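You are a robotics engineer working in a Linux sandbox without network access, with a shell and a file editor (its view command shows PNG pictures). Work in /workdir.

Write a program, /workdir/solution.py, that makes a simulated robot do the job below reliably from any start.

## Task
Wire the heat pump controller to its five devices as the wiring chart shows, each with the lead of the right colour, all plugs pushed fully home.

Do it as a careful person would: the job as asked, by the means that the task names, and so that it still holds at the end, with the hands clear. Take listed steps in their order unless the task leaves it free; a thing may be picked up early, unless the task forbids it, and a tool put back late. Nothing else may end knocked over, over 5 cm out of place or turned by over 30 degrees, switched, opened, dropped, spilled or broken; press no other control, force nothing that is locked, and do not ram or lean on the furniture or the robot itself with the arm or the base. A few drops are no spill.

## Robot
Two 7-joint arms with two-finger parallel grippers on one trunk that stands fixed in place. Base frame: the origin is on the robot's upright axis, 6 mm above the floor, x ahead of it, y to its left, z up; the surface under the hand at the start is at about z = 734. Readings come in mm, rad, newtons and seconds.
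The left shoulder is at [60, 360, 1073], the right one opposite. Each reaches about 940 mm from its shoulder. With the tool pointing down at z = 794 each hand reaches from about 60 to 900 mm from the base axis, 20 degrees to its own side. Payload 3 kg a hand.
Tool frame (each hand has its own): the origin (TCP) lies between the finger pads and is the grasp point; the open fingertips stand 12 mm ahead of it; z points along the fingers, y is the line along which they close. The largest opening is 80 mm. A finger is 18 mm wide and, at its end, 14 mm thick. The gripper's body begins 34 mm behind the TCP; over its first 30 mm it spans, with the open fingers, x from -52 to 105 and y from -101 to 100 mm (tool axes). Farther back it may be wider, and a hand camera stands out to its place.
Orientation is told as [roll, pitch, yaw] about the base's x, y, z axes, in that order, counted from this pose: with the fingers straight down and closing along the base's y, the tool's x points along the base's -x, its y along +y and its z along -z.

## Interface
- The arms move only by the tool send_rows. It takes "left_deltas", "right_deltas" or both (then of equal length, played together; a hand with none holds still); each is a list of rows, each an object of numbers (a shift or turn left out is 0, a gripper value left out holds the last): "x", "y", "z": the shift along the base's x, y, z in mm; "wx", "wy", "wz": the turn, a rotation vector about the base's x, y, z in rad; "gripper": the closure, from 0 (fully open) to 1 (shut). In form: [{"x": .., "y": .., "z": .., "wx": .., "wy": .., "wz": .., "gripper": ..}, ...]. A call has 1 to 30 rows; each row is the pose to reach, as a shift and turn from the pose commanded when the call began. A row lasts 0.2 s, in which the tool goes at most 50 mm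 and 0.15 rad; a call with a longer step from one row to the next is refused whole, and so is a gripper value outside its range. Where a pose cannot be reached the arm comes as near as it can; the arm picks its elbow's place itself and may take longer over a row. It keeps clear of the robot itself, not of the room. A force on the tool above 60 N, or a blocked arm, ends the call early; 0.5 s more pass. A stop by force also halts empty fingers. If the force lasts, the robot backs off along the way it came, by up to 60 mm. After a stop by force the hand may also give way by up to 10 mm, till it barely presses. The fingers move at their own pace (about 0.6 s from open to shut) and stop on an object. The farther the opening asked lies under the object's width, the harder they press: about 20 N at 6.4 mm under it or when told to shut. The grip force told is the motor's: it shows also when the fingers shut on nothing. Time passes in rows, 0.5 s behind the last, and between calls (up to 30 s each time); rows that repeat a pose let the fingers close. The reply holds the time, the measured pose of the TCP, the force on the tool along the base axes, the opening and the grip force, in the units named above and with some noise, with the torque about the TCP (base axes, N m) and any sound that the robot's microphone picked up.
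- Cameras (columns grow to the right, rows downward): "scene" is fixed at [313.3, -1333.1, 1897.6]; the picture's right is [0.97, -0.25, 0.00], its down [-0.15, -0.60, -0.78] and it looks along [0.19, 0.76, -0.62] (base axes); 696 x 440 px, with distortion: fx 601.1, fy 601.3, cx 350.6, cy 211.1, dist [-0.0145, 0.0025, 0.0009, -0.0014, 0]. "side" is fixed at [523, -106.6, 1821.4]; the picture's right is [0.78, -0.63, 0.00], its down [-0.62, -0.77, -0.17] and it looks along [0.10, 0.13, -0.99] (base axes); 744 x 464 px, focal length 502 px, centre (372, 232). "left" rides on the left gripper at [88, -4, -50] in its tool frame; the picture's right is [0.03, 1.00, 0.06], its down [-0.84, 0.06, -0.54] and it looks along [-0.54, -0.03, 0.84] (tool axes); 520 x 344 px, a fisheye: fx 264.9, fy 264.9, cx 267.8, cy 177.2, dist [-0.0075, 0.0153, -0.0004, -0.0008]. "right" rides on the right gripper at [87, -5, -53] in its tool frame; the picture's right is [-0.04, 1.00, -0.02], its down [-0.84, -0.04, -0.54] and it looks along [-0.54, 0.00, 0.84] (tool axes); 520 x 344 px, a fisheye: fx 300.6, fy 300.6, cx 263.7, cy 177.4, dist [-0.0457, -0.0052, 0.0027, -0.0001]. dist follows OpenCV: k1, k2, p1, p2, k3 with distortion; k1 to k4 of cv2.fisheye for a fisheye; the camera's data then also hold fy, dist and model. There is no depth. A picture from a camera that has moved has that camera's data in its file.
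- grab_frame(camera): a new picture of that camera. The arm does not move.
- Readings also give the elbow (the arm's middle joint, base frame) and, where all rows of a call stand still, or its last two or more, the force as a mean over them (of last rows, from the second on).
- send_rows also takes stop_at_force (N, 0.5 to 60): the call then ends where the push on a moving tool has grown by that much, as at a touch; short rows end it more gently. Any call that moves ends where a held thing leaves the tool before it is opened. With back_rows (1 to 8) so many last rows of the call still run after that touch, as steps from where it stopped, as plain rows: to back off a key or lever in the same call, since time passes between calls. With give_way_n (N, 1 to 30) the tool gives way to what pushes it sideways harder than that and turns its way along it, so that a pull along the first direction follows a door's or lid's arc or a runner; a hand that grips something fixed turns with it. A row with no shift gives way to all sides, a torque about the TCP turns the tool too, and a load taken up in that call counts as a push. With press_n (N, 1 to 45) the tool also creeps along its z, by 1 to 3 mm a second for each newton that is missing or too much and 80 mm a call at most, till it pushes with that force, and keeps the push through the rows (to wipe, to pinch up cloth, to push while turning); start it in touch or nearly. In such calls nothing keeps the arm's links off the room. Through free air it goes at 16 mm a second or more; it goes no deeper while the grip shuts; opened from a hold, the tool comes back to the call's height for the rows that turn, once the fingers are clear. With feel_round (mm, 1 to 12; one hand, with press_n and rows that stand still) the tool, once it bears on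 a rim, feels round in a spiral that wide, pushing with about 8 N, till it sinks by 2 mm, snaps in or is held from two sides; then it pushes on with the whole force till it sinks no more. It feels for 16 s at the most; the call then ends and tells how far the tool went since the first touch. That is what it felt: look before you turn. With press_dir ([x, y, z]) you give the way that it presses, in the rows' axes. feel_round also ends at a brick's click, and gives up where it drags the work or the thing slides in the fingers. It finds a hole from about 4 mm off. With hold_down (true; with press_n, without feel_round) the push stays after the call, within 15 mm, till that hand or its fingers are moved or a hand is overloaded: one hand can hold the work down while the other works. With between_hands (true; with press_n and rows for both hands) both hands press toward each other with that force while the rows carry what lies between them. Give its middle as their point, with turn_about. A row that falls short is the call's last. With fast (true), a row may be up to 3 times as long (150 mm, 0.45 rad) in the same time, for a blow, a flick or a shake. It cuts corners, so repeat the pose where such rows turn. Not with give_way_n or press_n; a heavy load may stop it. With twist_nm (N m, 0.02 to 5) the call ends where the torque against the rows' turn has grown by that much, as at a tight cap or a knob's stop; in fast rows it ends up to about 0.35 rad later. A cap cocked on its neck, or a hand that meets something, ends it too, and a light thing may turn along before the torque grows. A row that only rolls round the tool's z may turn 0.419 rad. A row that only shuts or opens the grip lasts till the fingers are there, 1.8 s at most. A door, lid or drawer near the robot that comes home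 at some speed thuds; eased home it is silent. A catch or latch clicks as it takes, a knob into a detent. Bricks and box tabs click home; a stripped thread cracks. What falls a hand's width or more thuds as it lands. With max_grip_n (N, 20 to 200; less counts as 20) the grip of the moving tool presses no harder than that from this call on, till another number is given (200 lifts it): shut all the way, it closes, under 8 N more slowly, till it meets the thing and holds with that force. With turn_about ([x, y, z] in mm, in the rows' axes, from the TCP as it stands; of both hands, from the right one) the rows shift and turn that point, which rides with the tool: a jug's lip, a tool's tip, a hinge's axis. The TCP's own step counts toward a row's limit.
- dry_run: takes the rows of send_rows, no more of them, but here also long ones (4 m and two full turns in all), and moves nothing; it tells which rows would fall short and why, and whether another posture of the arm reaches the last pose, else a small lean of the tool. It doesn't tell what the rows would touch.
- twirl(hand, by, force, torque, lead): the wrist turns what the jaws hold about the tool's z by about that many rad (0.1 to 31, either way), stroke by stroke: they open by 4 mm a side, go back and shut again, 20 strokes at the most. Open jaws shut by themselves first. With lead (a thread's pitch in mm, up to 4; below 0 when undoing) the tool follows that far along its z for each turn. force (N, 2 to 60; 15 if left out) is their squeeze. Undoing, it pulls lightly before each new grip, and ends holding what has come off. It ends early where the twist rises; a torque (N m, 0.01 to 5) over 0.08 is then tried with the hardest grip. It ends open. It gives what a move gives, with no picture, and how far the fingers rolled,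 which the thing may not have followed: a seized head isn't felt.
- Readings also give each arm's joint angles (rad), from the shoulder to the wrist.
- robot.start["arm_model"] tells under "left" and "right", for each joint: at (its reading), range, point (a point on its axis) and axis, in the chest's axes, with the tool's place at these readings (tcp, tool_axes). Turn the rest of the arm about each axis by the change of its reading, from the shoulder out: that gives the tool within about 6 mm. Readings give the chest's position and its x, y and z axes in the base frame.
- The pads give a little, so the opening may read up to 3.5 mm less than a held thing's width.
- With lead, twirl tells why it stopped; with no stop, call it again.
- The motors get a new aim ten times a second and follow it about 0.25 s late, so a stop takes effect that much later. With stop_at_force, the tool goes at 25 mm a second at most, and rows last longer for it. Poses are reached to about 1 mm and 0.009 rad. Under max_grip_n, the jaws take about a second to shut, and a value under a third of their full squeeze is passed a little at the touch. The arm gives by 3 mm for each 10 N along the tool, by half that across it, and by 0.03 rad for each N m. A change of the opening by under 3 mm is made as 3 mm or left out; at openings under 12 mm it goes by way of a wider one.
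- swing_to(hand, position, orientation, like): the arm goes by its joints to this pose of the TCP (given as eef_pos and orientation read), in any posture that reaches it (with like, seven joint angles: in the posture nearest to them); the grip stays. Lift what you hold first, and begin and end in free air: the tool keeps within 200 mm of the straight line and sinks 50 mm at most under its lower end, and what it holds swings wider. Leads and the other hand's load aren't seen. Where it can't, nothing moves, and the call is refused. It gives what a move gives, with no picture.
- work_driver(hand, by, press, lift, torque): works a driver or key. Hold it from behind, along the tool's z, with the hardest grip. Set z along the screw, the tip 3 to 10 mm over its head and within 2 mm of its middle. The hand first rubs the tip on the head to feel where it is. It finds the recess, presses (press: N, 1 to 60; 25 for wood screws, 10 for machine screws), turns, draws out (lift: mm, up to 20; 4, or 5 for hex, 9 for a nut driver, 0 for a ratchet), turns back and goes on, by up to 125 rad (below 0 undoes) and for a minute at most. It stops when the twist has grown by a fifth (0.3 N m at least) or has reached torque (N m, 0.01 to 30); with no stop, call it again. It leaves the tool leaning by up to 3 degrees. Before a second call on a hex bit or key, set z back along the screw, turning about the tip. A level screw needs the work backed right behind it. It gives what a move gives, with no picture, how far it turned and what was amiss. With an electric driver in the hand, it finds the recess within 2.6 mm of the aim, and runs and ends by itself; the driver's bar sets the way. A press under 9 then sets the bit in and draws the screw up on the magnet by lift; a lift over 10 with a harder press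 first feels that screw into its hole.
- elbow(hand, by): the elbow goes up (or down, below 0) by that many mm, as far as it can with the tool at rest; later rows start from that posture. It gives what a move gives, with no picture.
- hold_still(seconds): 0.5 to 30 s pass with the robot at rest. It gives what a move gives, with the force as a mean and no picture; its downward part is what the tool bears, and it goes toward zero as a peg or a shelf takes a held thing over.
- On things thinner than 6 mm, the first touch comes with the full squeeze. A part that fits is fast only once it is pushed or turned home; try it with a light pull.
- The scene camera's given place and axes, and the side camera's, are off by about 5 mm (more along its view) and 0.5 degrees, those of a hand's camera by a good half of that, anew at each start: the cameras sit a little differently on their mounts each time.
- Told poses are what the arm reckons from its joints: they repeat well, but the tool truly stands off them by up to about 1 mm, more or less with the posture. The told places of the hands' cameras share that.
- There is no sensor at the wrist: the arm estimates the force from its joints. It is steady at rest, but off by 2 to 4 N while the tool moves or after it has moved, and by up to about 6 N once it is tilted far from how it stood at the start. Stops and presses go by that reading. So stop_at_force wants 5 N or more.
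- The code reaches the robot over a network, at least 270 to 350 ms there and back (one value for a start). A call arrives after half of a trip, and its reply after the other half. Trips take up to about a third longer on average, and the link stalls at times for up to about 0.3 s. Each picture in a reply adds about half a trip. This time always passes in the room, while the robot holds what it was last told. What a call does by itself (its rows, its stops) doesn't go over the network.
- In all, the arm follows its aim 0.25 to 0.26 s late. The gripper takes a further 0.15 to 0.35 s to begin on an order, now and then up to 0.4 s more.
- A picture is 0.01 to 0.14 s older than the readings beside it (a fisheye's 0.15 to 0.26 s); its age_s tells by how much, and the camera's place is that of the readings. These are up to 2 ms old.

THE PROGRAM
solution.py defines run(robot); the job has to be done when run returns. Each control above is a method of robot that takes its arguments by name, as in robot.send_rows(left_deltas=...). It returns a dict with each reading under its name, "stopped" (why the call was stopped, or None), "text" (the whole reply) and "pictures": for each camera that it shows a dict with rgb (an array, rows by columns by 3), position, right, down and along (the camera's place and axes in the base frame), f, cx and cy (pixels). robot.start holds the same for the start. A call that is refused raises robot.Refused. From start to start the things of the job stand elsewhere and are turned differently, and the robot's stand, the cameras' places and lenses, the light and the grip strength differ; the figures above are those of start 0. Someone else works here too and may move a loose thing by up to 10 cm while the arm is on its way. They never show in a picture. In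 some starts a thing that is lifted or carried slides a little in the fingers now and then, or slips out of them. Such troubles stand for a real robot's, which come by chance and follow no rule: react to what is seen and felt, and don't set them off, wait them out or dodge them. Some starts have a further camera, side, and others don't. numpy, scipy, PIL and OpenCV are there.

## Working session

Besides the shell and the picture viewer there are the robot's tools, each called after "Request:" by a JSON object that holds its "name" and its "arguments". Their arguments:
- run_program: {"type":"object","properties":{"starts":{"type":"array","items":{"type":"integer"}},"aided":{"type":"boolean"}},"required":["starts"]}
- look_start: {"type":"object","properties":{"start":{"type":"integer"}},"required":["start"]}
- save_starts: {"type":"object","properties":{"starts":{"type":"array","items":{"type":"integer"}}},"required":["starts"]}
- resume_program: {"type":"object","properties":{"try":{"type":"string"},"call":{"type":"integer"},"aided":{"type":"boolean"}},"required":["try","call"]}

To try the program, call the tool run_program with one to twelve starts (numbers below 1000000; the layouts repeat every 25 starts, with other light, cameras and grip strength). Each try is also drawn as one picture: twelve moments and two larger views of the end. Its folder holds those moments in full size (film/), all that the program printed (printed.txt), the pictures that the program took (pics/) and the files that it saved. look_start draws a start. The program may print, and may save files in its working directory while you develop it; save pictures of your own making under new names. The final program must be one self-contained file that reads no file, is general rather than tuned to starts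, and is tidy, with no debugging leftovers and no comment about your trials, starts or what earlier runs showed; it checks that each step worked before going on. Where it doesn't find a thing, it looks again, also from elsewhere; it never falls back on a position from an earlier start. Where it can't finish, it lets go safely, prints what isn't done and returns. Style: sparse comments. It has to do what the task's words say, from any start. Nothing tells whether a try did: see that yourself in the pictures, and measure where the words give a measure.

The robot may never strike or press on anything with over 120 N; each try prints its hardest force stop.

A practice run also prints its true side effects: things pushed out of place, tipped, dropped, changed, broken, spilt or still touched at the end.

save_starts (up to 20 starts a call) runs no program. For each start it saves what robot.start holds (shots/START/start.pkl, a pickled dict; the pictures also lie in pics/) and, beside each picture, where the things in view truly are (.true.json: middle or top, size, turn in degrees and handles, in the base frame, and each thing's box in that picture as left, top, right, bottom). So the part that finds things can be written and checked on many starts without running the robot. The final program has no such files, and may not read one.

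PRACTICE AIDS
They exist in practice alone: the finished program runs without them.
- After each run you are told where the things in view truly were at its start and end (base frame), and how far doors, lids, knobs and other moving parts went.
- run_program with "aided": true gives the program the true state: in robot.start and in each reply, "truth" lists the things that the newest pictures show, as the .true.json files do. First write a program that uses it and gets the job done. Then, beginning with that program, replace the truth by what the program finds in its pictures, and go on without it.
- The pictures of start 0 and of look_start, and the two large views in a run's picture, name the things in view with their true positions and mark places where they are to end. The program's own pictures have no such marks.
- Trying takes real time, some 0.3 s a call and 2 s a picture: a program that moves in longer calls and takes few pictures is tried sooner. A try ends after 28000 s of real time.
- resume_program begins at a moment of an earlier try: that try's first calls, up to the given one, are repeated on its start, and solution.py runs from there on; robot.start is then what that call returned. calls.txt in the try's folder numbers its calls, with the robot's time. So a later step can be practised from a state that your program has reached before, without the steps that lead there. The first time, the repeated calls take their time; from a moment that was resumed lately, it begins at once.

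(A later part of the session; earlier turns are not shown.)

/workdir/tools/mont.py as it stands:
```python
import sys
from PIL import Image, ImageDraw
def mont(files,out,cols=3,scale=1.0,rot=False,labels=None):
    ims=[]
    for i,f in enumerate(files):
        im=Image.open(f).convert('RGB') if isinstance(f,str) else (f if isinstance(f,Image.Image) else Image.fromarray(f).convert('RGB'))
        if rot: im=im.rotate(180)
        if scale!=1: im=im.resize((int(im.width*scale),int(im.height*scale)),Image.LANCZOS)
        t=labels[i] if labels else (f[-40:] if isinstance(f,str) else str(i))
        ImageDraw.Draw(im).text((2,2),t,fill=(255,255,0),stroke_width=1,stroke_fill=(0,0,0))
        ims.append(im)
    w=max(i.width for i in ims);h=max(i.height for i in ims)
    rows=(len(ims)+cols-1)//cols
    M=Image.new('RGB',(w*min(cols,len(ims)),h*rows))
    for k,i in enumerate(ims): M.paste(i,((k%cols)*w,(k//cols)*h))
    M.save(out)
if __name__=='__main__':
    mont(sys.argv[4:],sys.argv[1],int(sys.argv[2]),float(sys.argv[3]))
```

Request:
{"name": "run_program", "arguments": {"starts": [0,3,7,8,10,14,18,20], "aided": true}}

```text
start 0: the program ran to its end; ended at 44 s after 30 calls; force stops 0; side effects: none; picture: runs/005_start0/film.png
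truly, at the start (base frame, mm): green lead middle [528.0, 237.0, 736.0]; green plug middle [580.0, 109.0, 741.0], turned -139.0 degrees; green plug middle [598.0, 129.0, 741.0], turned -162.0 degrees; red lead middle [662.0, 197.0, 737.0]; red plug middle [711.0, 66.0, 741.0], turned -142.0 degrees; red plug middle [746.0, 97.0, 741.0], turned -142.0 degrees; yellow lead middle [643.0, -7.0, 737.0]; yellow plug middle [578.0, -124.0, 741.0], turned 153.0 degrees; yellow plug middle [625.0, -144.0, 741.0], turned 157.0 degrees; blue lead middle [715.0, -286.0, 738.0]; blue plug middle [778.0, -158.0, 741.0], turned -18.0 degrees; blue plug middle [795.0, -191.0, 741.0], turned -30.0 degrees; white lead middle [681.0, -367.0, 737.0]; white plug middle [599.0, -260.0, 741.0], turned 14.0 degrees; white plug middle [701.0, -220.0, 742.0], turned 3.0 degrees; spray can middle [926.0, 324.0, 834.0], turned 134.0 degrees
truly, at the end (base frame, mm): green lead middle [528.0, 237.0, 736.0]; green plug middle [580.0, 109.0, 741.0], turned -139.0 degrees; green plug middle [598.0, 129.0, 741.0], turned -162.0 degrees; red lead middle [662.0, 197.0, 737.0]; red plug middle [711.0, 66.0, 741.0], turned -142.0 degrees; red plug middle [746.0, 97.0, 741.0], turned -142.0 degrees; yellow lead middle [643.0, -7.0, 737.0]; yellow plug middle [578.0, -124.0, 741.0], turned 153.0 degrees; yellow plug middle [625.0, -144.0, 741.0], turned 157.0 degrees; blue lead middle [715.0, -286.0, 738.0]; blue plug middle [778.0, -158.0, 741.0], turned -18.0 degrees; blue plug middle [795.0, -191.0, 741.0], turned -30.0 degrees; white lead middle [681.0, -367.0, 737.0]; white plug middle [599.0, -260.0, 741.0], turned 14.0 degrees; white plug middle [701.0, -220.0, 742.0], turned 3.0 degrees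; spray can middle [926.0, 324.0, 834.0], turned 134.0 degrees
2.5 left [ 600.   40. 1020.] [599.9, 39.7, 1019.8] [-0.009, -0.7, 0.008] F [0.9, 0.8, -0.3] [0.13, 0.03, -0.2] 80.0 0.0 None []
5.3 left [700.  40. 960.] [699.8, 40.0, 959.3] [0.002, 0.0, -0.002] F [-0.3, 0.7, -0.5] [-0.09, -0.18, -0.21] 80.0 0.0 None []
8.2 left [660.   0. 900.] [660.1, 0.5, 900.2] [0.0, -0.304, 0.602] F [1.1, -0.7, -2.0] [0.11, 0.21, -0.18] 80.0 0.0 None []
10.8 left [660. 150. 880.] [659.3, 150.8, 879.6] [-0.002, -0.449, -0.002] F [0.8, 0.7, -0.7] [0.13, -0.02, -0.17] 80.0 0.0 None []
13.5 left [720. 170. 920.] [720.2, 170.3, 919.9] [0.3, -0.005, -0.004] F [0.5, -0.4, -0.6] [-0.25, 0.11, -0.15] 80.0 0.1 None []
16.3 left [660. 300. 900.] [659.6, 300.2, 900.1] [-0.002, -0.303, -0.597] F [1.0, -0.1, -1.0] [0.16, 0.17, -0.08] 80.0 0.2 None []
19.1 left [700. 300. 960.] [699.8, 300.1, 960.0] [-0.002, -0.005, 0.002] F [0.0, -0.4, -2.7] [0.02, -0.07, -0.29] 80.0 0.1 None []
21.8 left [ 550.  350. 1050.] [549.7, 350.2, 1050.1] [0.002, 0.0, 0.002] F [0.8, 0.5, -1.2] [0.11, 0.02, -0.04] 80.0 0.1 None []
24.4 right [ 600.  -40. 1020.] [599.8, -39.4, 1020.0] [0.002, -0.7, -0.002] F [-2.3, -1.4, 0.5] [0.15, -0.14, 0.13] 80.0 0.0 None []
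27.2 right [700. -40. 960.] [699.9, -39.5, 960.1] [0.002, 0.0, 0.0] F [0.1, 0.3, -0.8] [-0.03, -0.08, 0.05] 80.0 0.1 None []
30.0 right [660.   0. 900.] [660.2, -0.1, 900.0] [0.0, -0.3, -0.6] F [-0.6, -1.2, 0.2] [0.13, 0.02, 0.13] 80.0 0.0 None []
32.7 right [ 660. -150.  880.] [659.7, -150.0, 879.9] [0.0, -0.449, 0.0] F [-1.3, -1.1, 1.5] [0.08, -0.21, 0.21] 80.0 0.1 None []
35.3 right [ 720. -170.  920.] [720.0, -169.8, 919.7] [-0.298, 0.0, -0.004] F [-0.5, -0.1, -0.8] [-0.18, 0.03, -0.06] 80.0 0.1 None []
38.2 right [ 660. -300.  900.] [660.2, -299.4, 900.5] [-0.003, -0.302, 0.602] F [0.3, -0.6, -1.2] [0.18, -0.01, 0.01] 80.0 0.0 None []
41.1 right [ 700. -300.  960.] [699.5, -299.7, 960.3] [0.002, 0.002, -0.002] F [0.4, -1.2, -0.3] [0.06, 0.1, 0.1] 80.0 0.1 None []
43.7 right [ 550. -350. 1050.] [549.8, -349.6, 1050.0] [0.002, 0.002, -0.002] F [0.1, -0.3, 0.1] [0.12, 0.05, 0.11] 80.0 0.1 None []

start 3: the program ran to its end; ended at 46 s after 30 calls; force stops 0; side effects: none; picture: runs/005_start3/film.png
truly, at the start (base frame, mm): green lead middle [601.0, 308.0, 735.0]; green plug middle [622.0, 170.0, 740.0], turned -152.0 degrees; green plug middle [696.0, 205.0, 740.0], turned -136.0 degrees; red lead middle [755.0, 161.0, 735.0]; red plug middle [704.0, 44.0, 740.0], turned -178.0 degrees; red plug middle [736.0, 22.0, 740.0], turned 164.0 degrees; yellow lead middle [668.0, -78.0, 739.0]; yellow plug middle [690.0, -185.0, 740.0], turned 165.0 degrees; yellow plug middle [732.0, -196.0, 740.0], turned 165.0 degrees; blue lead middle [642.0, -164.0, 736.0]; blue plug middle [668.0, -30.0, 740.0], turned -20.0 degrees; blue plug middle [709.0, -45.0, 740.0], turned -20.0 degrees; white lead middle [579.0, -291.0, 735.0]; white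 plug middle [585.0, -154.0, 740.0], turned -12.0 degrees; white plug middle [628.0, -163.0, 740.0], turned -12.0 degrees
truly, at the end (base frame, mm): green lead middle [601.0, 308.0, 735.0]; green plug middle [622.0, 170.0, 740.0], turned -152.0 degrees; green plug middle [696.0, 205.0, 740.0], turned -136.0 degrees; red lead middle [755.0, 161.0, 735.0]; red plug middle [704.0, 44.0, 740.0], turned -178.0 degrees; red plug middle [736.0, 22.0, 740.0], turned 164.0 degrees; yellow lead middle [668.0, -78.0, 739.0]; yellow plug middle [690.0, -185.0, 740.0], turned 165.0 degrees; yellow plug middle [732.0, -196.0, 740.0], turned 165.0 degrees; blue lead middle [642.0, -164.0, 736.0]; blue plug middle [668.0, -30.0, 740.0], turned -20.0 degrees; blue plug middle [709.0, -45.0, 740.0], turned -20.0 degrees; white lead middle [579.0, -291.0, 735.0]; white plug middle [585.0, -154.0, 740.0], turned -12.0 degrees; white plug middle [628.0, -163.0, 740.0], turned -12.0 degrees; leak-finder spray middle [877.0, -451.0, 826.0], turned -115.0 degrees
2.3 left [ 600.   40. 1020.] [599.9, 39.7, 1019.4] [0.0, -0.702, -0.002] F [-0.1, -0.7, -0.4] [0.16, -0.08, 0.11] 80.1 0.0 None []
5.4 left [700.  40. 960.] [700.0, 39.7, 959.5] [0.0, -0.001, -0.002] F [1.4, 0.4, 0.5] [-0.13, 0.24, 0.1] 80.1 0.1 None []
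8.4 left [660.   0. 900.] [659.4, -0.2, 900.1] [-0.002, -0.302, 0.602] F [0.0, 1.2, -0.7] [-0.03, 0.01, 0.07] 80.1 0.0 None []
11.2 left [660. 150. 880.] [659.7, 150.3, 879.9] [-0.002, -0.45, 0.0] F [0.3, 1.7, -0.1] [-0.16, -0.07, 0.06] 80.1 0.2 None []
14.0 left [720. 170. 920.] [720.0, 170.0, 920.1] [0.297, -0.002, -0.003] F [0.2, 0.3, -1.1] [-0.12, -0.03, 0.02] 80.1 0.0 None []
17.1 left [660. 300. 900.] [659.9, 300.3, 900.1] [0.0, -0.3, -0.595] F [1.0, -0.4, -0.1] [0.0, 0.02, 0.15] 80.1 0.0 None []
20.1 left [700. 300. 960.] [700.1, 299.6, 959.7] [0.002, 0.002, 0.004] F [0.2, 0.3, -0.3] [-0.2, 0.25, -0.05] 80.1 0.0 None []
23.0 left [ 550.  350. 1050.] [549.8, 350.2, 1049.5] [0.002, 0.002, 0.004] F [-0.2, 1.1, -0.4] [-0.19, -0.01, 0.08] 80.1 0.1 None []
25.5 right [ 600.  -40. 1020.] [600.1, -40.1, 1020.4] [0.002, -0.7, 0.002] F [1.1, -2.1, 1.8] [0.2, 0.38, 0.18] 80.1 0.0 None []
28.5 right [700. -40. 960.] [700.0, -39.7, 960.2] [0.002, 0.002, -0.002] F [1.6, -0.1, 1.1] [-0.06, 0.3, -0.11] 80.1 0.1 None []
31.5 right [660.   0. 900.] [659.7, -0.0, 900.7] [0.002, -0.302, -0.599] F [2.0, -0.9, 0.2] [0.11, 0.41, -0.08] 80.1 0.2 None []
34.3 right [ 660. -150.  880.] [659.9, -150.2, 879.9] [0.002, -0.45, -0.002] F [1.2, -0.1, 1.4] [0.02, 0.27, -0.08] 80.1 0.0 None []
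37.1 right [ 720. -170.  920.] [719.9, -170.3, 919.8] [-0.302, 0.001, 0.002] F [0.8, -1.4, 0.3] [0.14, 0.22, 0.02] 80.1 0.1 None []
40.1 right [ 660. -300.  900.] [660.2, -299.6, 900.3] [-0.002, -0.303, 0.597] F [1.3, -0.5, 0.7] [0.04, 0.3, -0.02] 80.1 0.0 None []
43.1 right [ 700. -300.  960.] [699.6, -300.0, 960.1] [0.002, -0.002, 0.0] F [0.4, -1.8, 1.7] [0.1, 0.25, 0.03] 80.1 0.1 None []
46.0 right [ 550. -350. 1050.] [549.8, -350.0, 1049.9] [0.002, -0.002, 0.002] F [2.7, 0.2, 1.1] [-0.13, 0.48, -0.21] 80.1 0.0 None []

start 7: the program ran to its end; ended at 45 s after 30 calls; force stops 0; side effects: none; picture: runs/005_start7/film.png
truly, at the start (base frame, mm): green lead middle [655.0, 324.0, 733.0]; green plug middle [591.0, 224.0, 737.0], turned 173.0 degrees; green plug middle [626.0, 180.0, 737.0], turned -175.0 degrees; red lead middle [724.0, 202.0, 733.0]; red plug middle [635.0, 78.0, 737.0], turned 147.0 degrees; red plug middle [745.0, 79.0, 737.0], turned 135.0 degrees; yellow lead middle [561.0, 39.0, 732.0]; yellow plug middle [567.0, -98.0, 737.0], turned -168.0 degrees; yellow plug middle [636.0, -75.0, 737.0], turned -136.0 degrees; blue lead middle [733.0, -145.0, 733.0]; blue plug middle [681.0, -22.0, 737.0], turned 24.0 degrees; blue plug middle [735.0, -8.0, 737.0], turned 27.0 degrees; white lead middle [543.0, -411.0, 731.0]; white plug middle [543.0, -258.0, 737.0], turned -21.0 degrees; white plug middle [594.0, -312.0, 737.0], turned 21.0 degrees
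truly, at the end (base frame, mm): green lead middle [655.0, 324.0, 733.0]; green plug middle [591.0, 224.0, 737.0], turned 173.0 degrees; green plug middle [626.0, 180.0, 737.0], turned -175.0 degrees; red lead middle [724.0, 202.0, 733.0]; red plug middle [635.0, 78.0, 737.0], turned 147.0 degrees; red plug middle [745.0, 79.0, 737.0], turned 135.0 degrees; yellow lead middle [561.0, 39.0, 732.0]; yellow plug middle [567.0, -98.0, 737.0], turned -168.0 degrees; yellow plug middle [636.0, -75.0, 737.0], turned -136.0 degrees; blue lead middle [733.0, -145.0, 733.0]; blue plug middle [681.0, -22.0, 737.0], turned 24.0 degrees; blue plug middle [735.0, -8.0, 737.0], turned 27.0 degrees; white lead middle [543.0, -411.0, 731.0]; white plug middle [543.0, -258.0, 737.0], turned -21.0 degrees; white plug middle [594.0, -312.0, 737.0], turned 21.0 degrees; spray can middle [904.0, -467.0, 830.0], turned 140.0 degrees
2.3 left [ 600.   40. 1020.] [599.9, 39.5, 1020.2] [-0.005, -0.703, 0.003] F [-1.6, -1.8, -1.1] [-0.05, -0.13, 0.14] 80.0 0.0 None []
5.2 left [700.  40. 960.] [700.2, 39.5, 959.8] [0.0, 0.0, -0.002] F [-1.4, -0.3, -0.8] [-0.02, 0.1, 0.17] 80.0 0.1 None []
8.2 left [660.   0. 900.] [660.2, -0.9, 900.3] [0.002, -0.3, 0.599] F [-1.0, -1.7, -0.8] [0.13, 0.02, -0.05] 80.0 0.1 None []
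11.1 left [660. 150. 880.] [660.0, 149.6, 879.4] [0.003, -0.449, 0.0] F [-1.5, -0.7, 0.6] [-0.03, -0.04, 0.05] 80.0 0.0 None []
13.8 left [720. 170. 920.] [720.3, 169.2, 919.8] [0.297, 0.0, -0.002] F [-1.9, -1.0, -2.1] [0.05, -0.08, -0.12] 80.0 0.1 None []
16.7 left [660. 300. 900.] [659.8, 300.2, 899.8] [-0.003, -0.302, -0.597] F [-1.1, -0.2, 0.3] [0.08, -0.18, 0.05] 80.0 0.1 None []
19.7 left [700. 300. 960.] [699.9, 299.6, 960.3] [0.001, 0.002, 0.004] F [-0.6, -2.1, -1.1] [0.29, -0.01, 0.01] 80.0 0.0 None []
22.4 left [ 550.  350. 1050.] [550.3, 349.7, 1049.7] [0.0, 0.002, 0.0] F [-1.4, -0.9, -1.4] [0.16, -0.09, 0.03] 80.0 0.1 None []
24.9 right [ 600.  -40. 1020.] [600.1, -40.2, 1019.9] [0.004, -0.703, 0.0] F [-0.4, 0.5, 1.4] [0.06, 0.07, -0.03] 80.0 0.0 None []
27.8 right [700. -40. 960.] [700.3, -40.2, 960.1] [-0.004, -0.002, 0.003] F [-0.8, 0.8, -0.9] [0.07, -0.07, 0.06] 80.0 0.0 None []
30.7 right [660.   0. 900.] [660.0, -0.3, 899.8] [0.003, -0.299, -0.597] F [0.4, 0.9, 0.3] [0.06, -0.04, -0.07] 80.0 0.1 None []
33.4 right [ 660. -150.  880.] [659.4, -149.9, 880.0] [0.002, -0.45, -0.003] F [0.0, 0.9, 1.4] [0.14, 0.13, 0.04] 80.0 0.1 None []
36.1 right [ 720. -170.  920.] [720.4, -170.7, 920.3] [-0.297, -0.003, -0.002] F [0.1, 1.5, 1.1] [-0.01, -0.1, -0.01] 80.0 0.1 None []
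39.1 right [ 660. -300.  900.] [659.6, -300.4, 899.7] [0.002, -0.305, 0.597] F [0.2, 0.7, -0.4] [0.32, 0.06, 0.09] 80.0 0.0 None []
42.0 right [ 700. -300.  960.] [699.7, -300.4, 959.9] [0.002, 0.0, -0.004] F [0.0, 1.6, 0.7] [-0.06, 0.05, 0.14] 80.0 0.0 None []
44.7 right [ 550. -350. 1050.] [549.9, -350.3, 1050.0] [0.002, 0.0, -0.002] F [-0.2, 2.2, 0.5] [0.0, -0.03, 0.04] 80.0 0.0 None []

start 8: the program ran to its end; ended at 45 s after 30 calls; force stops 0; side effects: none; picture: runs/005_start8/film.png
truly, at the start (base frame, mm): green lead middle [664.0, 385.0, 746.0]; green plug middle [599.0, 275.0, 750.0], turned 160.0 degrees; green plug middle [609.0, 258.0, 750.0], turned 144.0 degrees; red lead middle [782.0, 160.0, 777.0]; red plug middle [705.0, 64.0, 750.0], turned 144.0 degrees; red plug middle [740.0, 38.0, 750.0], turned 144.0 degrees; yellow lead middle [671.0, 149.0, 746.0]; yellow plug middle [626.0, 20.0, 750.0], turned 156.0 degrees; yellow plug middle [647.0, 20.0, 750.0], turned 164.0 degrees; blue lead middle [720.0, -215.0, 747.0]; blue plug middle [691.0, -109.0, 750.0], turned -31.0 degrees; blue plug middle [739.0, -63.0, 750.0], turned 4.0 degrees; white lead middle [657.0, -227.0, 746.0]; white plug middle [608.0, -89.0, 750.0], turned 7.0 degrees; white plug middle [632.0, -114.0, 750.0], turned 32.0 degrees
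truly, at the end (base frame, mm): green lead middle [664.0, 385.0, 746.0]; green plug middle [599.0, 275.0, 750.0], turned 160.0 degrees; green plug middle [609.0, 258.0, 750.0], turned 144.0 degrees; red lead middle [782.0, 160.0, 777.0]; red plug middle [705.0, 64.0, 750.0], turned 144.0 degrees; red plug middle [740.0, 38.0, 750.0], turned 144.0 degrees; yellow lead middle [671.0, 149.0, 746.0]; yellow plug middle [626.0, 20.0, 750.0], turned 156.0 degrees; yellow plug middle [647.0, 20.0, 750.0], turned 164.0 degrees; blue lead middle [720.0, -215.0, 747.0]; blue plug middle [691.0, -109.0, 750.0], turned -31.0 degrees; blue plug middle [739.0, -63.0, 750.0], turned 4.0 degrees; white lead middle [657.0, -227.0, 746.0]; white plug middle [608.0, -89.0, 750.0], turned 7.0 degrees; white plug middle [632.0, -114.0, 750.0], turned 32.0 degrees
2.5 left [ 600.   40. 1020.] [599.4, 39.6, 1019.7] [-0.002, -0.701, 0.002] F [-1.7, 0.3, 0.8] [-0.06, -0.15, 0.11] 80.0 0.2 None []
5.4 left [700.  40. 960.] [699.8, 39.5, 959.9] [0.002, -0.004, -0.002] F [-2.5, -0.1, 1.8] [-0.21, -0.26, 0.07] 80.0 0.0 None []
8.4 left [660.   0. 900.] [659.8, -0.1, 900.8] [-0.003, -0.297, 0.599] F [-0.7, 0.4, -0.1] [-0.1, -0.11, 0.2] 80.0 0.0 None []
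11.1 left [660. 150. 880.] [659.8, 150.8, 879.9] [-0.004, -0.451, 0.001] F [-0.6, -0.9, -0.1] [0.13, -0.19, 0.17] 80.0 0.1 None []
13.8 left [720. 170. 920.] [719.9, 169.9, 919.7] [0.3, 0.002, 0.0] F [-1.2, 0.7, -0.8] [-0.1, -0.16, 0.15] 80.0 0.1 None []
16.8 left [660. 300. 900.] [659.9, 300.0, 899.7] [0.005, -0.298, -0.6] F [1.2, -0.7, -0.4] [0.05, 0.17, 0.13] 80.0 0.1 None []
19.7 left [700. 300. 960.] [699.8, 300.2, 960.1] [0.002, 0.003, 0.0] F [-2.2, 2.1, 0.5] [-0.23, -0.26, 0.0] 80.0 0.0 None []
22.5 left [ 550.  350. 1050.] [549.6, 350.0, 1050.1] [0.002, 0.002, 0.0] F [-0.8, -0.1, 1.3] [0.06, -0.22, 0.21] 80.0 0.1 None []
24.9 right [ 600.  -40. 1020.] [599.5, -39.9, 1020.1] [0.004, -0.698, -0.004] F [-0.7, -0.7, -0.6] [-0.05, -0.07, -0.08] 80.0 0.0 None []
27.8 right [700. -40. 960.] [700.0, -39.8, 959.6] [-0.003, -0.003, 0.003] F [0.3, 0.6, 0.1] [-0.15, 0.03, -0.02] 80.0 0.2 None []
30.8 right [660.   0. 900.] [660.1, 0.4, 900.0] [0.003, -0.302, -0.6] F [1.1, -1.1, 1.0] [0.09, 0.2, -0.18] 80.0 0.1 None []
33.5 right [ 660. -150.  880.] [660.0, -150.2, 880.0] [-0.005, -0.451, 0.005] F [0.1, -0.5, -1.2] [0.24, 0.03, -0.25] 80.0 0.0 None []
36.2 right [ 720. -170.  920.] [719.4, -170.2, 920.2] [-0.3, 0.0, 0.003] F [0.5, -0.4, -0.3] [0.02, 0.04, -0.26] 80.0 0.0 None []
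39.1 right [ 660. -300.  900.] [660.0, -300.0, 900.0] [-0.002, -0.304, 0.597] F [0.7, 0.8, -2.3] [-0.03, -0.01, -0.12] 80.0 0.0 None []
42.0 right [ 700. -300.  960.] [700.2, -300.1, 959.4] [0.0, -0.003, 0.0] F [1.9, 0.1, -0.3] [0.12, 0.13, -0.18] 80.0 0.1 None []
44.8 right [ 550. -350. 1050.] [549.8, -349.7, 1050.0] [0.0, -0.002, 0.0] F [0.5, 1.5, -0.2] [-0.04, -0.05, -0.26] 80.0 0.0 None []

start 10: the program ran to its end; ended at 46 s after 30 calls; force stops 0; side effects: none; picture: runs/005_start10/film.png
truly, at the start (base frame, mm): green lead middle [599.0, 341.0, 736.0]; green plug middle [576.0, 214.0, 740.0], turned -165.0 degrees; green plug middle [658.0, 203.0, 740.0], turned -165.0 degrees; red lead middle [663.0, 234.0, 735.0]; red plug middle [726.0, 99.0, 740.0], turned -136.0 degrees; red plug middle [718.0, 139.0, 740.0], turned -177.0 degrees; yellow lead middle [622.0, 104.0, 735.0]; yellow plug middle [584.0, 43.0, 740.0], turned 178.0 degrees; yellow plug middle [581.0, -41.0, 740.0], turned 166.0 degrees; blue lead middle [602.0, -200.0, 736.0]; blue plug middle [636.0, -52.0, 740.0], turned -22.0 degrees; blue plug middle [679.0, -109.0, 740.0], turned -8.0 degrees; white lead middle [561.0, -278.0, 735.0]; white plug middle [578.0, -119.0, 740.0], turned -34.0 degrees; white plug middle [628.0, -194.0, 740.0], turned -3.0 degrees
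truly, at the end (base frame, mm): green lead middle [599.0, 341.0, 736.0]; green plug middle [576.0, 214.0, 740.0], turned -165.0 degrees; green plug middle [658.0, 203.0, 740.0], turned -165.0 degrees; red lead middle [663.0, 234.0, 735.0]; red plug middle [726.0, 99.0, 740.0], turned -136.0 degrees; red plug middle [718.0, 139.0, 740.0], turned -177.0 degrees; yellow lead middle [622.0, 104.0, 735.0]; yellow plug middle [584.0, 43.0, 740.0], turned 178.0 degrees; yellow plug middle [581.0, -41.0, 740.0], turned 166.0 degrees; blue lead middle [602.0, -200.0, 736.0]; blue plug middle [636.0, -52.0, 740.0], turned -22.0 degrees; blue plug middle [679.0, -109.0, 740.0], turned -8.0 degrees; white lead middle [561.0, -278.0, 735.0]; white plug middle [578.0, -119.0, 740.0], turned -34.0 degrees; white plug middle [628.0, -194.0, 740.0], turned -3.0 degrees; poe oil bottle middle [868.0, 490.0, 842.0], turned -19.0 degrees
2.3 left [ 600.   40. 1020.] [600.2, 40.5, 1019.4] [-0.005, -0.698, 0.002] F [3.0, -3.0, -5.6] [0.2, -0.07, 0.25] 80.0 0.1 None []
5.3 left [700.  40. 960.] [700.0, 40.0, 960.1] [0.005, 0.002, 0.003] F [0.2, -2.3, -1.2] [0.4, 0.01, 0.05] 80.0 0.1 None []
8.3 left [660.   0. 900.] [660.2, 0.5, 900.3] [0.0, -0.297, 0.599] F [2.4, -1.6, -3.3] [0.36, 0.13, 0.1] 80.0 0.0 None []
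11.1 left [660. 150. 880.] [659.5, 150.1, 879.8] [0.003, -0.452, -0.002] F [3.4, -1.2, -3.4] [0.08, 0.15, 0.11] 80.0 0.0 None []
13.8 left [720. 170. 920.] [719.5, 170.4, 919.4] [0.3, 0.0, 0.0] F [0.9, -2.5, -2.2] [0.2, 0.13, 0.15] 80.0 0.0 None []
16.8 left [660. 300. 900.] [660.0, 300.7, 900.2] [0.003, -0.297, -0.599] F [2.0, -0.5, -1.9] [0.12, 0.09, 0.2] 80.0 0.0 None []
19.8 left [700. 300. 960.] [699.9, 300.0, 959.7] [0.004, 0.0, -0.002] F [0.7, -2.0, -1.2] [0.21, -0.02, -0.06] 80.0 0.1 None []
22.6 left [ 550.  350. 1050.] [549.9, 350.3, 1050.0] [0.004, -0.002, -0.002] F [2.1, -2.2, -0.7] [0.43, 0.15, 0.14] 80.0 0.1 None []
25.1 right [ 600.  -40. 1020.] [599.2, -39.8, 1020.3] [0.002, -0.703, 0.002] F [-0.8, 0.8, 1.9] [-0.01, -0.04, -0.16] 80.0 0.1 None []
28.1 right [700. -40. 960.] [699.7, -40.2, 960.1] [0.0, -0.004, 0.0] F [-0.5, 1.3, 1.4] [-0.03, -0.08, -0.01] 80.0 0.0 None []
31.1 right [660.   0. 900.] [660.2, -0.1, 900.1] [0.003, -0.298, -0.602] F [0.7, 0.9, -0.1] [-0.07, 0.02, 0.06] 80.0 0.0 None []
33.9 right [ 660. -150.  880.] [659.7, -149.5, 879.5] [0.0, -0.451, 0.0] F [-1.1, -0.1, 0.8] [0.07, -0.1, 0.02] 80.0 0.1 None []
36.6 right [ 720. -170.  920.] [719.8, -169.9, 920.3] [-0.302, -0.004, -0.003] F [0.9, 0.1, 0.6] [0.06, 0.1, 0.11] 80.0 0.1 None []
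39.6 right [ 660. -300.  900.] [660.4, -299.7, 900.0] [-0.005, -0.302, 0.602] F [-1.1, 0.4, 1.2] [0.1, -0.11, -0.05] 80.0 0.1 None []
42.6 right [ 700. -300.  960.] [699.5, -300.1, 959.8] [0.002, -0.005, 0.002] F [0.2, -0.3, 1.3] [0.07, -0.08, 0.02] 80.0 0.0 None []
45.4 right [ 550. -350. 1050.] [549.8, -350.1, 1049.9] [0.002, -0.002, 0.002] F [1.7, -0.2, 0.0] [0.11, 0.2, 0.05] 80.0 0.1 None []

start 14: the program ran to its end; ended at 45 s after 30 calls; force stops 0; side effects: none; picture: runs/005_start14/film.png
truly, at the start (base frame, mm): green lead middle [721.0, 338.0, 736.0]; green plug middle [683.0, 205.0, 741.0], turned 179.0 degrees; green plug middle [727.0, 205.0, 741.0], turned 179.0 degrees; red lead middle [653.0, 256.0, 740.0]; red plug middle [721.0, 157.0, 742.0], turned -128.0 degrees; red plug middle [713.0, 138.0, 741.0], turned -154.0 degrees; yellow lead middle [591.0, 145.0, 736.0]; yellow plug middle [572.0, 21.0, 741.0], turned 175.0 degrees; yellow plug middle [613.0, 3.0, 741.0], turned 173.0 degrees; blue lead middle [729.0, -165.0, 737.0]; blue plug middle [729.0, -49.0, 741.0], turned 36.0 degrees; blue plug middle [694.0, -27.0, 741.0], turned 11.0 degrees; white lead middle [586.0, -302.0, 736.0]; white plug middle [570.0, -152.0, 741.0], turned -7.0 degrees; white plug middle [655.0, -191.0, 741.0], turned -20.0 degrees
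truly, at the end (base frame, mm): green lead middle [721.0, 338.0, 736.0]; green plug middle [683.0, 205.0, 741.0], turned 179.0 degrees; green plug middle [727.0, 205.0, 741.0], turned 179.0 degrees; red lead middle [653.0, 256.0, 740.0]; red plug middle [721.0, 157.0, 742.0], turned -128.0 degrees; red plug middle [713.0, 138.0, 741.0], turned -154.0 degrees; yellow lead middle [591.0, 145.0, 736.0]; yellow plug middle [572.0, 21.0, 741.0], turned 175.0 degrees; yellow plug middle [613.0, 3.0, 741.0], turned 173.0 degrees; blue lead middle [729.0, -165.0, 737.0]; blue plug middle [729.0, -49.0, 741.0], turned 36.0 degrees; blue plug middle [694.0, -27.0, 741.0], turned 11.0 degrees; white lead middle [586.0, -302.0, 736.0]; white plug middle [570.0, -152.0, 741.0], turned -7.0 degrees; white plug middle [655.0, -191.0, 741.0], turned -20.0 degrees; liquid receiver middle [870.0, -513.0, 814.0], turned 147.0 degrees
2.7 left [ 600.   40. 1020.] [599.7, 39.5, 1020.2] [-0.001, -0.7, 0.004] F [1.2, -1.9, 0.7] [0.26, 0.16, -0.01] 79.9 0.3 None []
5.7 left [700.  40. 960.] [699.9, 39.9, 960.6] [-0.002, 0.0, 0.0] F [-0.6, -2.0, -0.9] [0.33, 0.05, -0.05] 79.9 0.0 None []
8.6 left [660.   0. 900.] [660.2, -0.2, 899.2] [0.0, -0.3, 0.602] F [1.6, -3.2, 0.0] [0.36, 0.11, 0.13] 79.9 0.1 None []
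11.3 left [660. 150. 880.] [659.7, 150.0, 879.8] [-0.004, -0.45, 0.0] F [-0.3, -0.6, 0.1] [0.23, -0.15, -0.1] 79.9 0.2 None []
14.1 left [720. 170. 920.] [719.6, 169.6, 919.5] [0.3, 0.0, -0.002] F [1.1, -3.7, 1.4] [0.4, 0.15, 0.09] 79.9 0.1 None []
17.0 left [660. 300. 900.] [659.9, 300.1, 900.5] [0.0, -0.296, -0.602] F [-0.2, -1.5, 0.8] [0.37, -0.03, -0.01] 79.9 0.0 None []
19.9 left [700. 300. 960.] [699.9, 299.9, 959.9] [0.004, -0.002, 0.002] F [1.3, -0.9, 0.0] [0.22, 0.19, 0.02] 79.9 0.0 None []
22.7 left [ 550.  350. 1050.] [549.8, 349.7, 1049.8] [0.004, -0.002, 0.0] F [2.0, -2.7, 0.1] [0.48, 0.22, 0.05] 79.9 0.1 None []
25.1 right [ 600.  -40. 1020.] [600.0, -40.1, 1020.1] [-0.002, -0.7, 0.002] F [0.7, -0.2, 0.1] [0.01, 0.05, 0.0] 79.9 0.0 None []
28.1 right [700. -40. 960.] [699.4, -40.3, 959.8] [0.003, 0.0, 0.002] F [2.0, 0.3, 1.9] [0.04, 0.19, -0.1] 79.9 0.1 None []
31.0 right [660.   0. 900.] [660.2, -0.1, 900.4] [0.002, -0.297, -0.597] F [0.5, -0.7, 1.0] [-0.08, 0.09, -0.08] 79.9 0.0 None []
33.8 right [ 660. -150.  880.] [660.0, -149.9, 880.7] [0.0, -0.452, 0.0] F [1.3, -0.8, 0.8] [0.04, 0.18, 0.15] 79.9 0.1 None []
36.5 right [ 720. -170.  920.] [719.9, -170.0, 919.9] [-0.3, 0.001, 0.005] F [1.9, -0.5, -0.2] [-0.05, 0.25, -0.22] 79.9 0.0 None []
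39.4 right [ 660. -300.  900.] [659.8, -300.2, 900.4] [0.002, -0.304, 0.602] F [1.8, -1.0, 1.3] [0.04, 0.14, 0.1] 79.9 0.1 None []
42.4 right [ 700. -300.  960.] [700.0, -300.3, 960.7] [0.002, 0.002, 0.002] F [0.8, -0.6, 0.2] [0.04, 0.12, -0.17] 79.9 0.1 None []
45.1 right [ 550. -350. 1050.] [549.7, -350.1, 1049.9] [0.002, 0.0, 0.002] F [1.4, -0.2, 0.5] [0.03, 0.13, 0.0] 79.9 0.0 None []

start 18: the program ran to its end; ended at 43 s after 30 calls; force stops 0; side effects: none; picture: runs/005_start18/film.png
truly, at the start (base frame, mm): green lead middle [702.0, 395.0, 739.0]; green plug middle [589.0, 289.0, 743.0], turned 137.0 degrees; green plug middle [698.0, 268.0, 743.0], turned 140.0 degrees; red lead middle [753.0, 221.0, 739.0]; red plug middle [675.0, 113.0, 743.0], turned 148.0 degrees; red plug middle [712.0, 90.0, 743.0], turned 148.0 degrees; yellow lead middle [629.0, 144.0, 739.0]; yellow plug middle [605.0, 23.0, 743.0], turned 159.0 degrees; yellow plug middle [664.0, 6.0, 743.0], turned -177.0 degrees; blue lead middle [722.0, -193.0, 739.0]; blue plug middle [695.0, -74.0, 743.0], turned -35.0 degrees; blue plug middle [743.0, -55.0, 743.0], turned 9.0 degrees; white lead middle [644.0, -205.0, 739.0]; white plug middle [576.0, -107.0, 743.0], turned -12.0 degrees; white plug middle [669.0, -53.0, 743.0], turned -8.0 degrees
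truly, at the end (base frame, mm): green lead middle [702.0, 395.0, 739.0]; green plug middle [589.0, 289.0, 743.0], turned 137.0 degrees; green plug middle [698.0, 268.0, 743.0], turned 140.0 degrees; red lead middle [753.0, 221.0, 739.0]; red plug middle [675.0, 113.0, 743.0], turned 148.0 degrees; red plug middle [712.0, 90.0, 743.0], turned 148.0 degrees; yellow lead middle [629.0, 144.0, 739.0]; yellow plug middle [605.0, 23.0, 743.0], turned 159.0 degrees; yellow plug middle [664.0, 6.0, 743.0], turned -177.0 degrees; blue lead middle [722.0, -193.0, 739.0]; blue plug middle [695.0, -74.0, 743.0], turned -35.0 degrees; blue plug middle [743.0, -55.0, 743.0], turned 9.0 degrees; white lead middle [644.0, -205.0, 739.0]; white plug middle [576.0, -107.0, 743.0], turned -12.0 degrees; white plug middle [669.0, -53.0, 743.0], turned -8.0 degrees; liquid receiver middle [869.0, -495.0, 816.0], turned 23.0 degrees
2.3 left [ 600.   40. 1020.] [600.1, 39.9, 1020.2] [0.001, -0.703, -0.005] F [-1.2, 0.6, -2.0] [-0.08, -0.17, -0.12] 79.9 0.0 None []
5.2 left [700.  40. 960.] [700.2, 40.1, 960.3] [-0.003, 0.0, 0.002] F [-0.8, 0.8, -0.8] [-0.13, 0.08, 0.05] 79.9 0.0 None []
7.3 left [660.   0. 900.] [679.8, 19.7, 930.5] [0.019, -0.15, 0.295] F [-0.7, 0.8, -0.8] [-0.01, -0.08, -0.09] 79.9 0.1 None []
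9.9 left [660. 150. 880.] [679.7, 170.4, 910.1] [0.07, -0.299, -0.314] F [0.4, 0.2, -0.4] [0.04, 0.02, 0.01] 79.9 0.0 None []
12.6 left [720. 170. 920.] [739.8, 190.1, 949.7] [0.224, 0.22, -0.251] F [-0.3, 0.7, 0.8] [0.02, -0.15, -0.06] 79.9 0.0 None []
15.5 left [660. 300. 900.] [680.0, 320.6, 930.3] [0.025, -0.148, -0.904] F [-1.2, 1.3, 0.5] [-0.15, -0.11, -0.17] 79.9 0.1 None []
18.3 left [700. 300. 960.] [719.6, 319.8, 990.5] [-0.066, 0.138, -0.302] F [-0.9, 2.2, -0.1] [-0.24, -0.05, -0.1] 79.9 0.0 None []
21.0 left [ 550.  350. 1050.] [569.8, 370.2, 1079.6] [-0.066, 0.138, -0.302] F [-0.7, 0.8, 0.1] [-0.1, -0.02, -0.07] 79.9 0.1 None []
23.4 right [ 600.  -40. 1020.] [599.8, -40.3, 1020.2] [0.002, -0.701, 0.0] F [-0.4, 0.3, 0.2] [-0.09, -0.09, -0.03] 79.9 0.1 None []
26.2 right [700. -40. 960.] [699.6, -40.4, 960.4] [-0.004, 0.0, 0.004] F [-0.7, 0.2, 0.3] [0.1, -0.02, 0.11] 79.9 0.0 None []
29.1 right [660.   0. 900.] [660.5, -0.1, 900.1] [0.0, -0.3, -0.602] F [0.7, 1.2, 1.7] [-0.21, 0.21, -0.2] 79.9 0.0 None []
31.8 right [ 660. -150.  880.] [659.8, -150.3, 880.0] [0.002, -0.452, 0.0] F [-0.4, 1.2, 2.9] [-0.22, 0.09, 0.07] 79.9 0.0 None []
34.4 right [ 720. -170.  920.] [719.7, -169.9, 919.9] [-0.298, -0.002, -0.002] F [-0.2, 0.0, 0.1] [0.05, -0.13, 0.13] 79.9 0.0 None []
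37.3 right [ 660. -300.  900.] [660.1, -300.7, 900.4] [0.0, -0.302, 0.595] F [-0.6, -0.7, 0.9] [-0.18, -0.12, -0.04] 79.9 0.1 None []
40.2 right [ 700. -300.  960.] [699.6, -299.9, 960.3] [-0.003, -0.002, 0.0] F [0.7, 0.2, 0.0] [0.07, 0.08, 0.06] 79.9 0.0 None []
42.8 right [ 550. -350. 1050.] [550.0, -350.2, 1050.1] [0.002, 0.0, 0.0] F [0.3, 1.0, 0.8] [-0.07, 0.09, -0.07] 79.9 0.0 None []

start 20: the program ran to its end; ended at 45 s after 30 calls; force stops 0; side effects: none; picture: runs/005_start20/film.png
truly, at the start (base frame, mm): green lead middle [577.0, 324.0, 750.0]; green plug middle [628.0, 197.0, 755.0], turned -150.0 degrees; green plug middle [666.0, 220.0, 755.0], turned -151.0 degrees; red lead middle [654.0, 270.0, 751.0]; red plug middle [704.0, 143.0, 755.0], turned -147.0 degrees; red plug middle [743.0, 165.0, 755.0], turned -147.0 degrees; yellow lead middle [577.0, -18.0, 751.0]; yellow plug middle [578.0, -150.0, 755.0], turned -168.0 degrees; yellow plug middle [637.0, -148.0, 755.0], turned -163.0 degrees; blue lead middle [742.0, -165.0, 751.0]; blue plug middle [703.0, -34.0, 755.0], turned 7.0 degrees; blue plug middle [746.0, -28.0, 755.0], turned 7.0 degrees; white lead middle [673.0, -360.0, 751.0]; white plug middle [566.0, -257.0, 755.0], turned 33.0 degrees; white plug middle [650.0, -228.0, 755.0], turned 35.0 degrees
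truly, at the end (base frame, mm): green lead middle [577.0, 324.0, 750.0]; green plug middle [628.0, 197.0, 755.0], turned -150.0 degrees; green plug middle [666.0, 220.0, 755.0], turned -151.0 degrees; red lead middle [654.0, 270.0, 751.0]; red plug middle [704.0, 143.0, 755.0], turned -147.0 degrees; red plug middle [743.0, 165.0, 755.0], turned -147.0 degrees; yellow lead middle [577.0, -18.0, 751.0]; yellow plug middle [578.0, -150.0, 755.0], turned -168.0 degrees; yellow plug middle [637.0, -148.0, 755.0], turned -163.0 degrees; blue lead middle [742.0, -165.0, 751.0]; blue plug middle [703.0, -34.0, 755.0], turned 7.0 degrees; blue plug middle [746.0, -28.0, 755.0], turned 7.0 degrees; white lead middle [673.0, -360.0, 751.0]; white plug middle [566.0, -257.0, 755.0], turned 33.0 degrees; white plug middle [650.0, -228.0, 755.0], turned 35.0 degrees
2.3 left [ 600.   40. 1020.] [599.9, 39.7, 1020.4] [-0.002, -0.7, 0.002] F [2.9, 1.7, -0.8] [0.06, 0.0, -0.05] 79.9 0.1 None []
5.4 left [700.  40. 960.] [700.4, 39.8, 960.0] [0.002, 0.005, -0.002] F [0.0, 0.6, -1.1] [0.14, -0.32, 0.06] 79.9 0.0 None []
8.4 left [660.   0. 900.] [659.6, 0.1, 900.4] [0.002, -0.298, 0.6] F [0.7, 0.3, -0.3] [0.21, -0.19, 0.15] 79.9 0.1 None []
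11.1 left [660. 150. 880.] [659.9, 150.4, 880.1] [0.002, -0.447, 0.002] F [0.9, 1.1, -0.6] [0.21, -0.17, 0.02] 79.9 0.0 None []
13.9 left [720. 170. 920.] [720.0, 169.7, 920.0] [0.304, 0.0, -0.002] F [0.6, 0.0, 0.6] [0.17, -0.16, 0.14] 79.9 0.1 None []
16.9 left [660. 300. 900.] [660.1, 300.3, 900.4] [-0.004, -0.302, -0.6] F [0.9, 1.5, -1.3] [0.17, -0.23, 0.04] 79.9 0.0 None []
19.8 left [700. 300. 960.] [699.9, 300.2, 959.9] [0.0, 0.002, 0.0] F [0.0, 0.0, -1.9] [0.18, -0.18, 0.02] 79.9 0.1 None []
22.6 left [ 550.  350. 1050.] [550.1, 349.3, 1050.1] [0.0, 0.002, -0.002] F [0.6, 0.4, -0.6] [0.21, -0.21, -0.02] 79.9 0.1 None []
25.1 right [ 600.  -40. 1020.] [600.5, -40.2, 1019.7] [-0.001, -0.7, 0.004] F [0.1, -0.6, 1.0] [-0.08, 0.17, 0.05] 79.9 0.1 None []
28.1 right [700. -40. 960.] [699.7, -40.2, 959.7] [0.002, 0.002, -0.004] F [0.2, 0.3, 0.9] [-0.09, 0.15, -0.05] 79.9 0.1 None []
31.0 right [660.   0. 900.] [660.0, 0.4, 899.9] [0.002, -0.298, -0.601] F [0.7, 0.0, 1.0] [0.12, 0.04, 0.04] 79.9 0.1 None []
33.8 right [ 660. -150.  880.] [659.7, -150.1, 879.5] [-0.004, -0.448, 0.005] F [0.2, 0.3, 1.0] [-0.14, 0.3, -0.1] 79.9 0.0 None []
36.5 right [ 720. -170.  920.] [719.8, -170.2, 919.7] [-0.298, 0.004, 0.0] F [-0.4, 0.4, 1.3] [0.16, 0.05, -0.05] 79.9 0.1 None []
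39.5 right [ 660. -300.  900.] [659.7, -300.2, 900.1] [-0.002, -0.299, 0.599] F [0.3, -0.2, 1.2] [0.01, 0.14, -0.04] 79.9 0.1 None []
42.5 right [ 700. -300.  960.] [699.6, -300.6, 960.0] [0.0, 0.0, 0.0] F [0.8, 0.3, -0.1] [-0.02, 0.24, -0.14] 79.9 0.1 None []
45.2 right [ 550. -350. 1050.] [549.8, -350.0, 1049.8] [0.0, -0.002, 0.0] F [0.3, 0.3, -0.3] [-0.09, 0.2, 0.01] 79.9 0.0 None []
```

```bash
cd /workdir; ls runs
```

```text
003_start0
004_start0
005_start0
005_start10
005_start14
005_start18
005_start20
005_start3
005_start7
005_start8
```

```bash
cd /workdir
python3 - <<'E'
import pickle
L=pickle.load(open('runs/005_start18/log.pkl','rb'))
print(L[1]['state']['left_joint angles']);print(L[2]['state']['text']); print([k for k in L[2]['state']])
E
sed -n 4,6p runs/005_start18/calls.txt; python3 tools/mont.py tmp/a.png 4 0.9 $(ls runs/005_start14/pics/*.png | grep -v -E "000_|scene")
```

```text
[0.138, 0.668, 0.426, 1.447, -0.29, 1.087, 0.618]
time_s: 7.3
left_eef_pos: [679.8, 19.7, 930.5]
left_orientation: [0.019, -0.15, 0.295]
left_wrist_force: [-0.7, 0.8, -0.8]
left_ft_torque: [-0.01, -0.08, -0.09]
left_grip_width: 79.9
left_gripper_force: 0.1
left_joint angles: [0.264, 0.613, 0.314, 1.611, -0.391, 0.888, 1.052]
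left_elbow: [291.2, 271.1, 1287.0]
left hand out of reach, approached as far as the arm can: row 4 (row 4: the arm would meet the other arm; short by 14.0 mm and 0.105 rad)
right_eef_pos: [609.3, -132.8, 1081.9]
right_orientation: [0.0, 0.0, 0.002]
right_wrist_force: [-0.2, 0.5, 0.9]
right_ft_torque: [-0.09, 0.01, 0.02]
right_grip_width: 79.9
right_gripper_force: 0.2
right_joint angles: [0.307, 0.131, 0.089, 1.874, -0.012, 1.136, 0.4]
right_elbow: [174.9, -316.0, 1375.0]
left joints allow a turn about the tool's z of: [5.061, -1.222]
chest position: [-0.0, -0.2, 1073.1]
chest axes: [[1.0, 0.0, 0.0], [0.0, 1.0, 0.0001], [0.0, -0.0001, 1.0]]
['stopped', 'text', 'time_s', 'left_eef_pos', 'left_orientation', 'left_wrist_force', 'left_ft_torque', 'left_grip_width', 'left_gripper_force', 'left_joint angles', 'left_elbow', 'left hand out of reach, approached as far as the arm can', 'right_eef_pos', 'right_orientation', 'right_wrist_force', 'right_ft_torque', 'right_grip_width', 'right_gripper_force', 'right_joint angles', 'right_elbow', "left joints allow a turn about the tool's z of", 'chest position', 'chest axes', 'truth']
4 5.5 s grab_frame
5 7.3 s send_rows
6 7.6 s grab_frame
```

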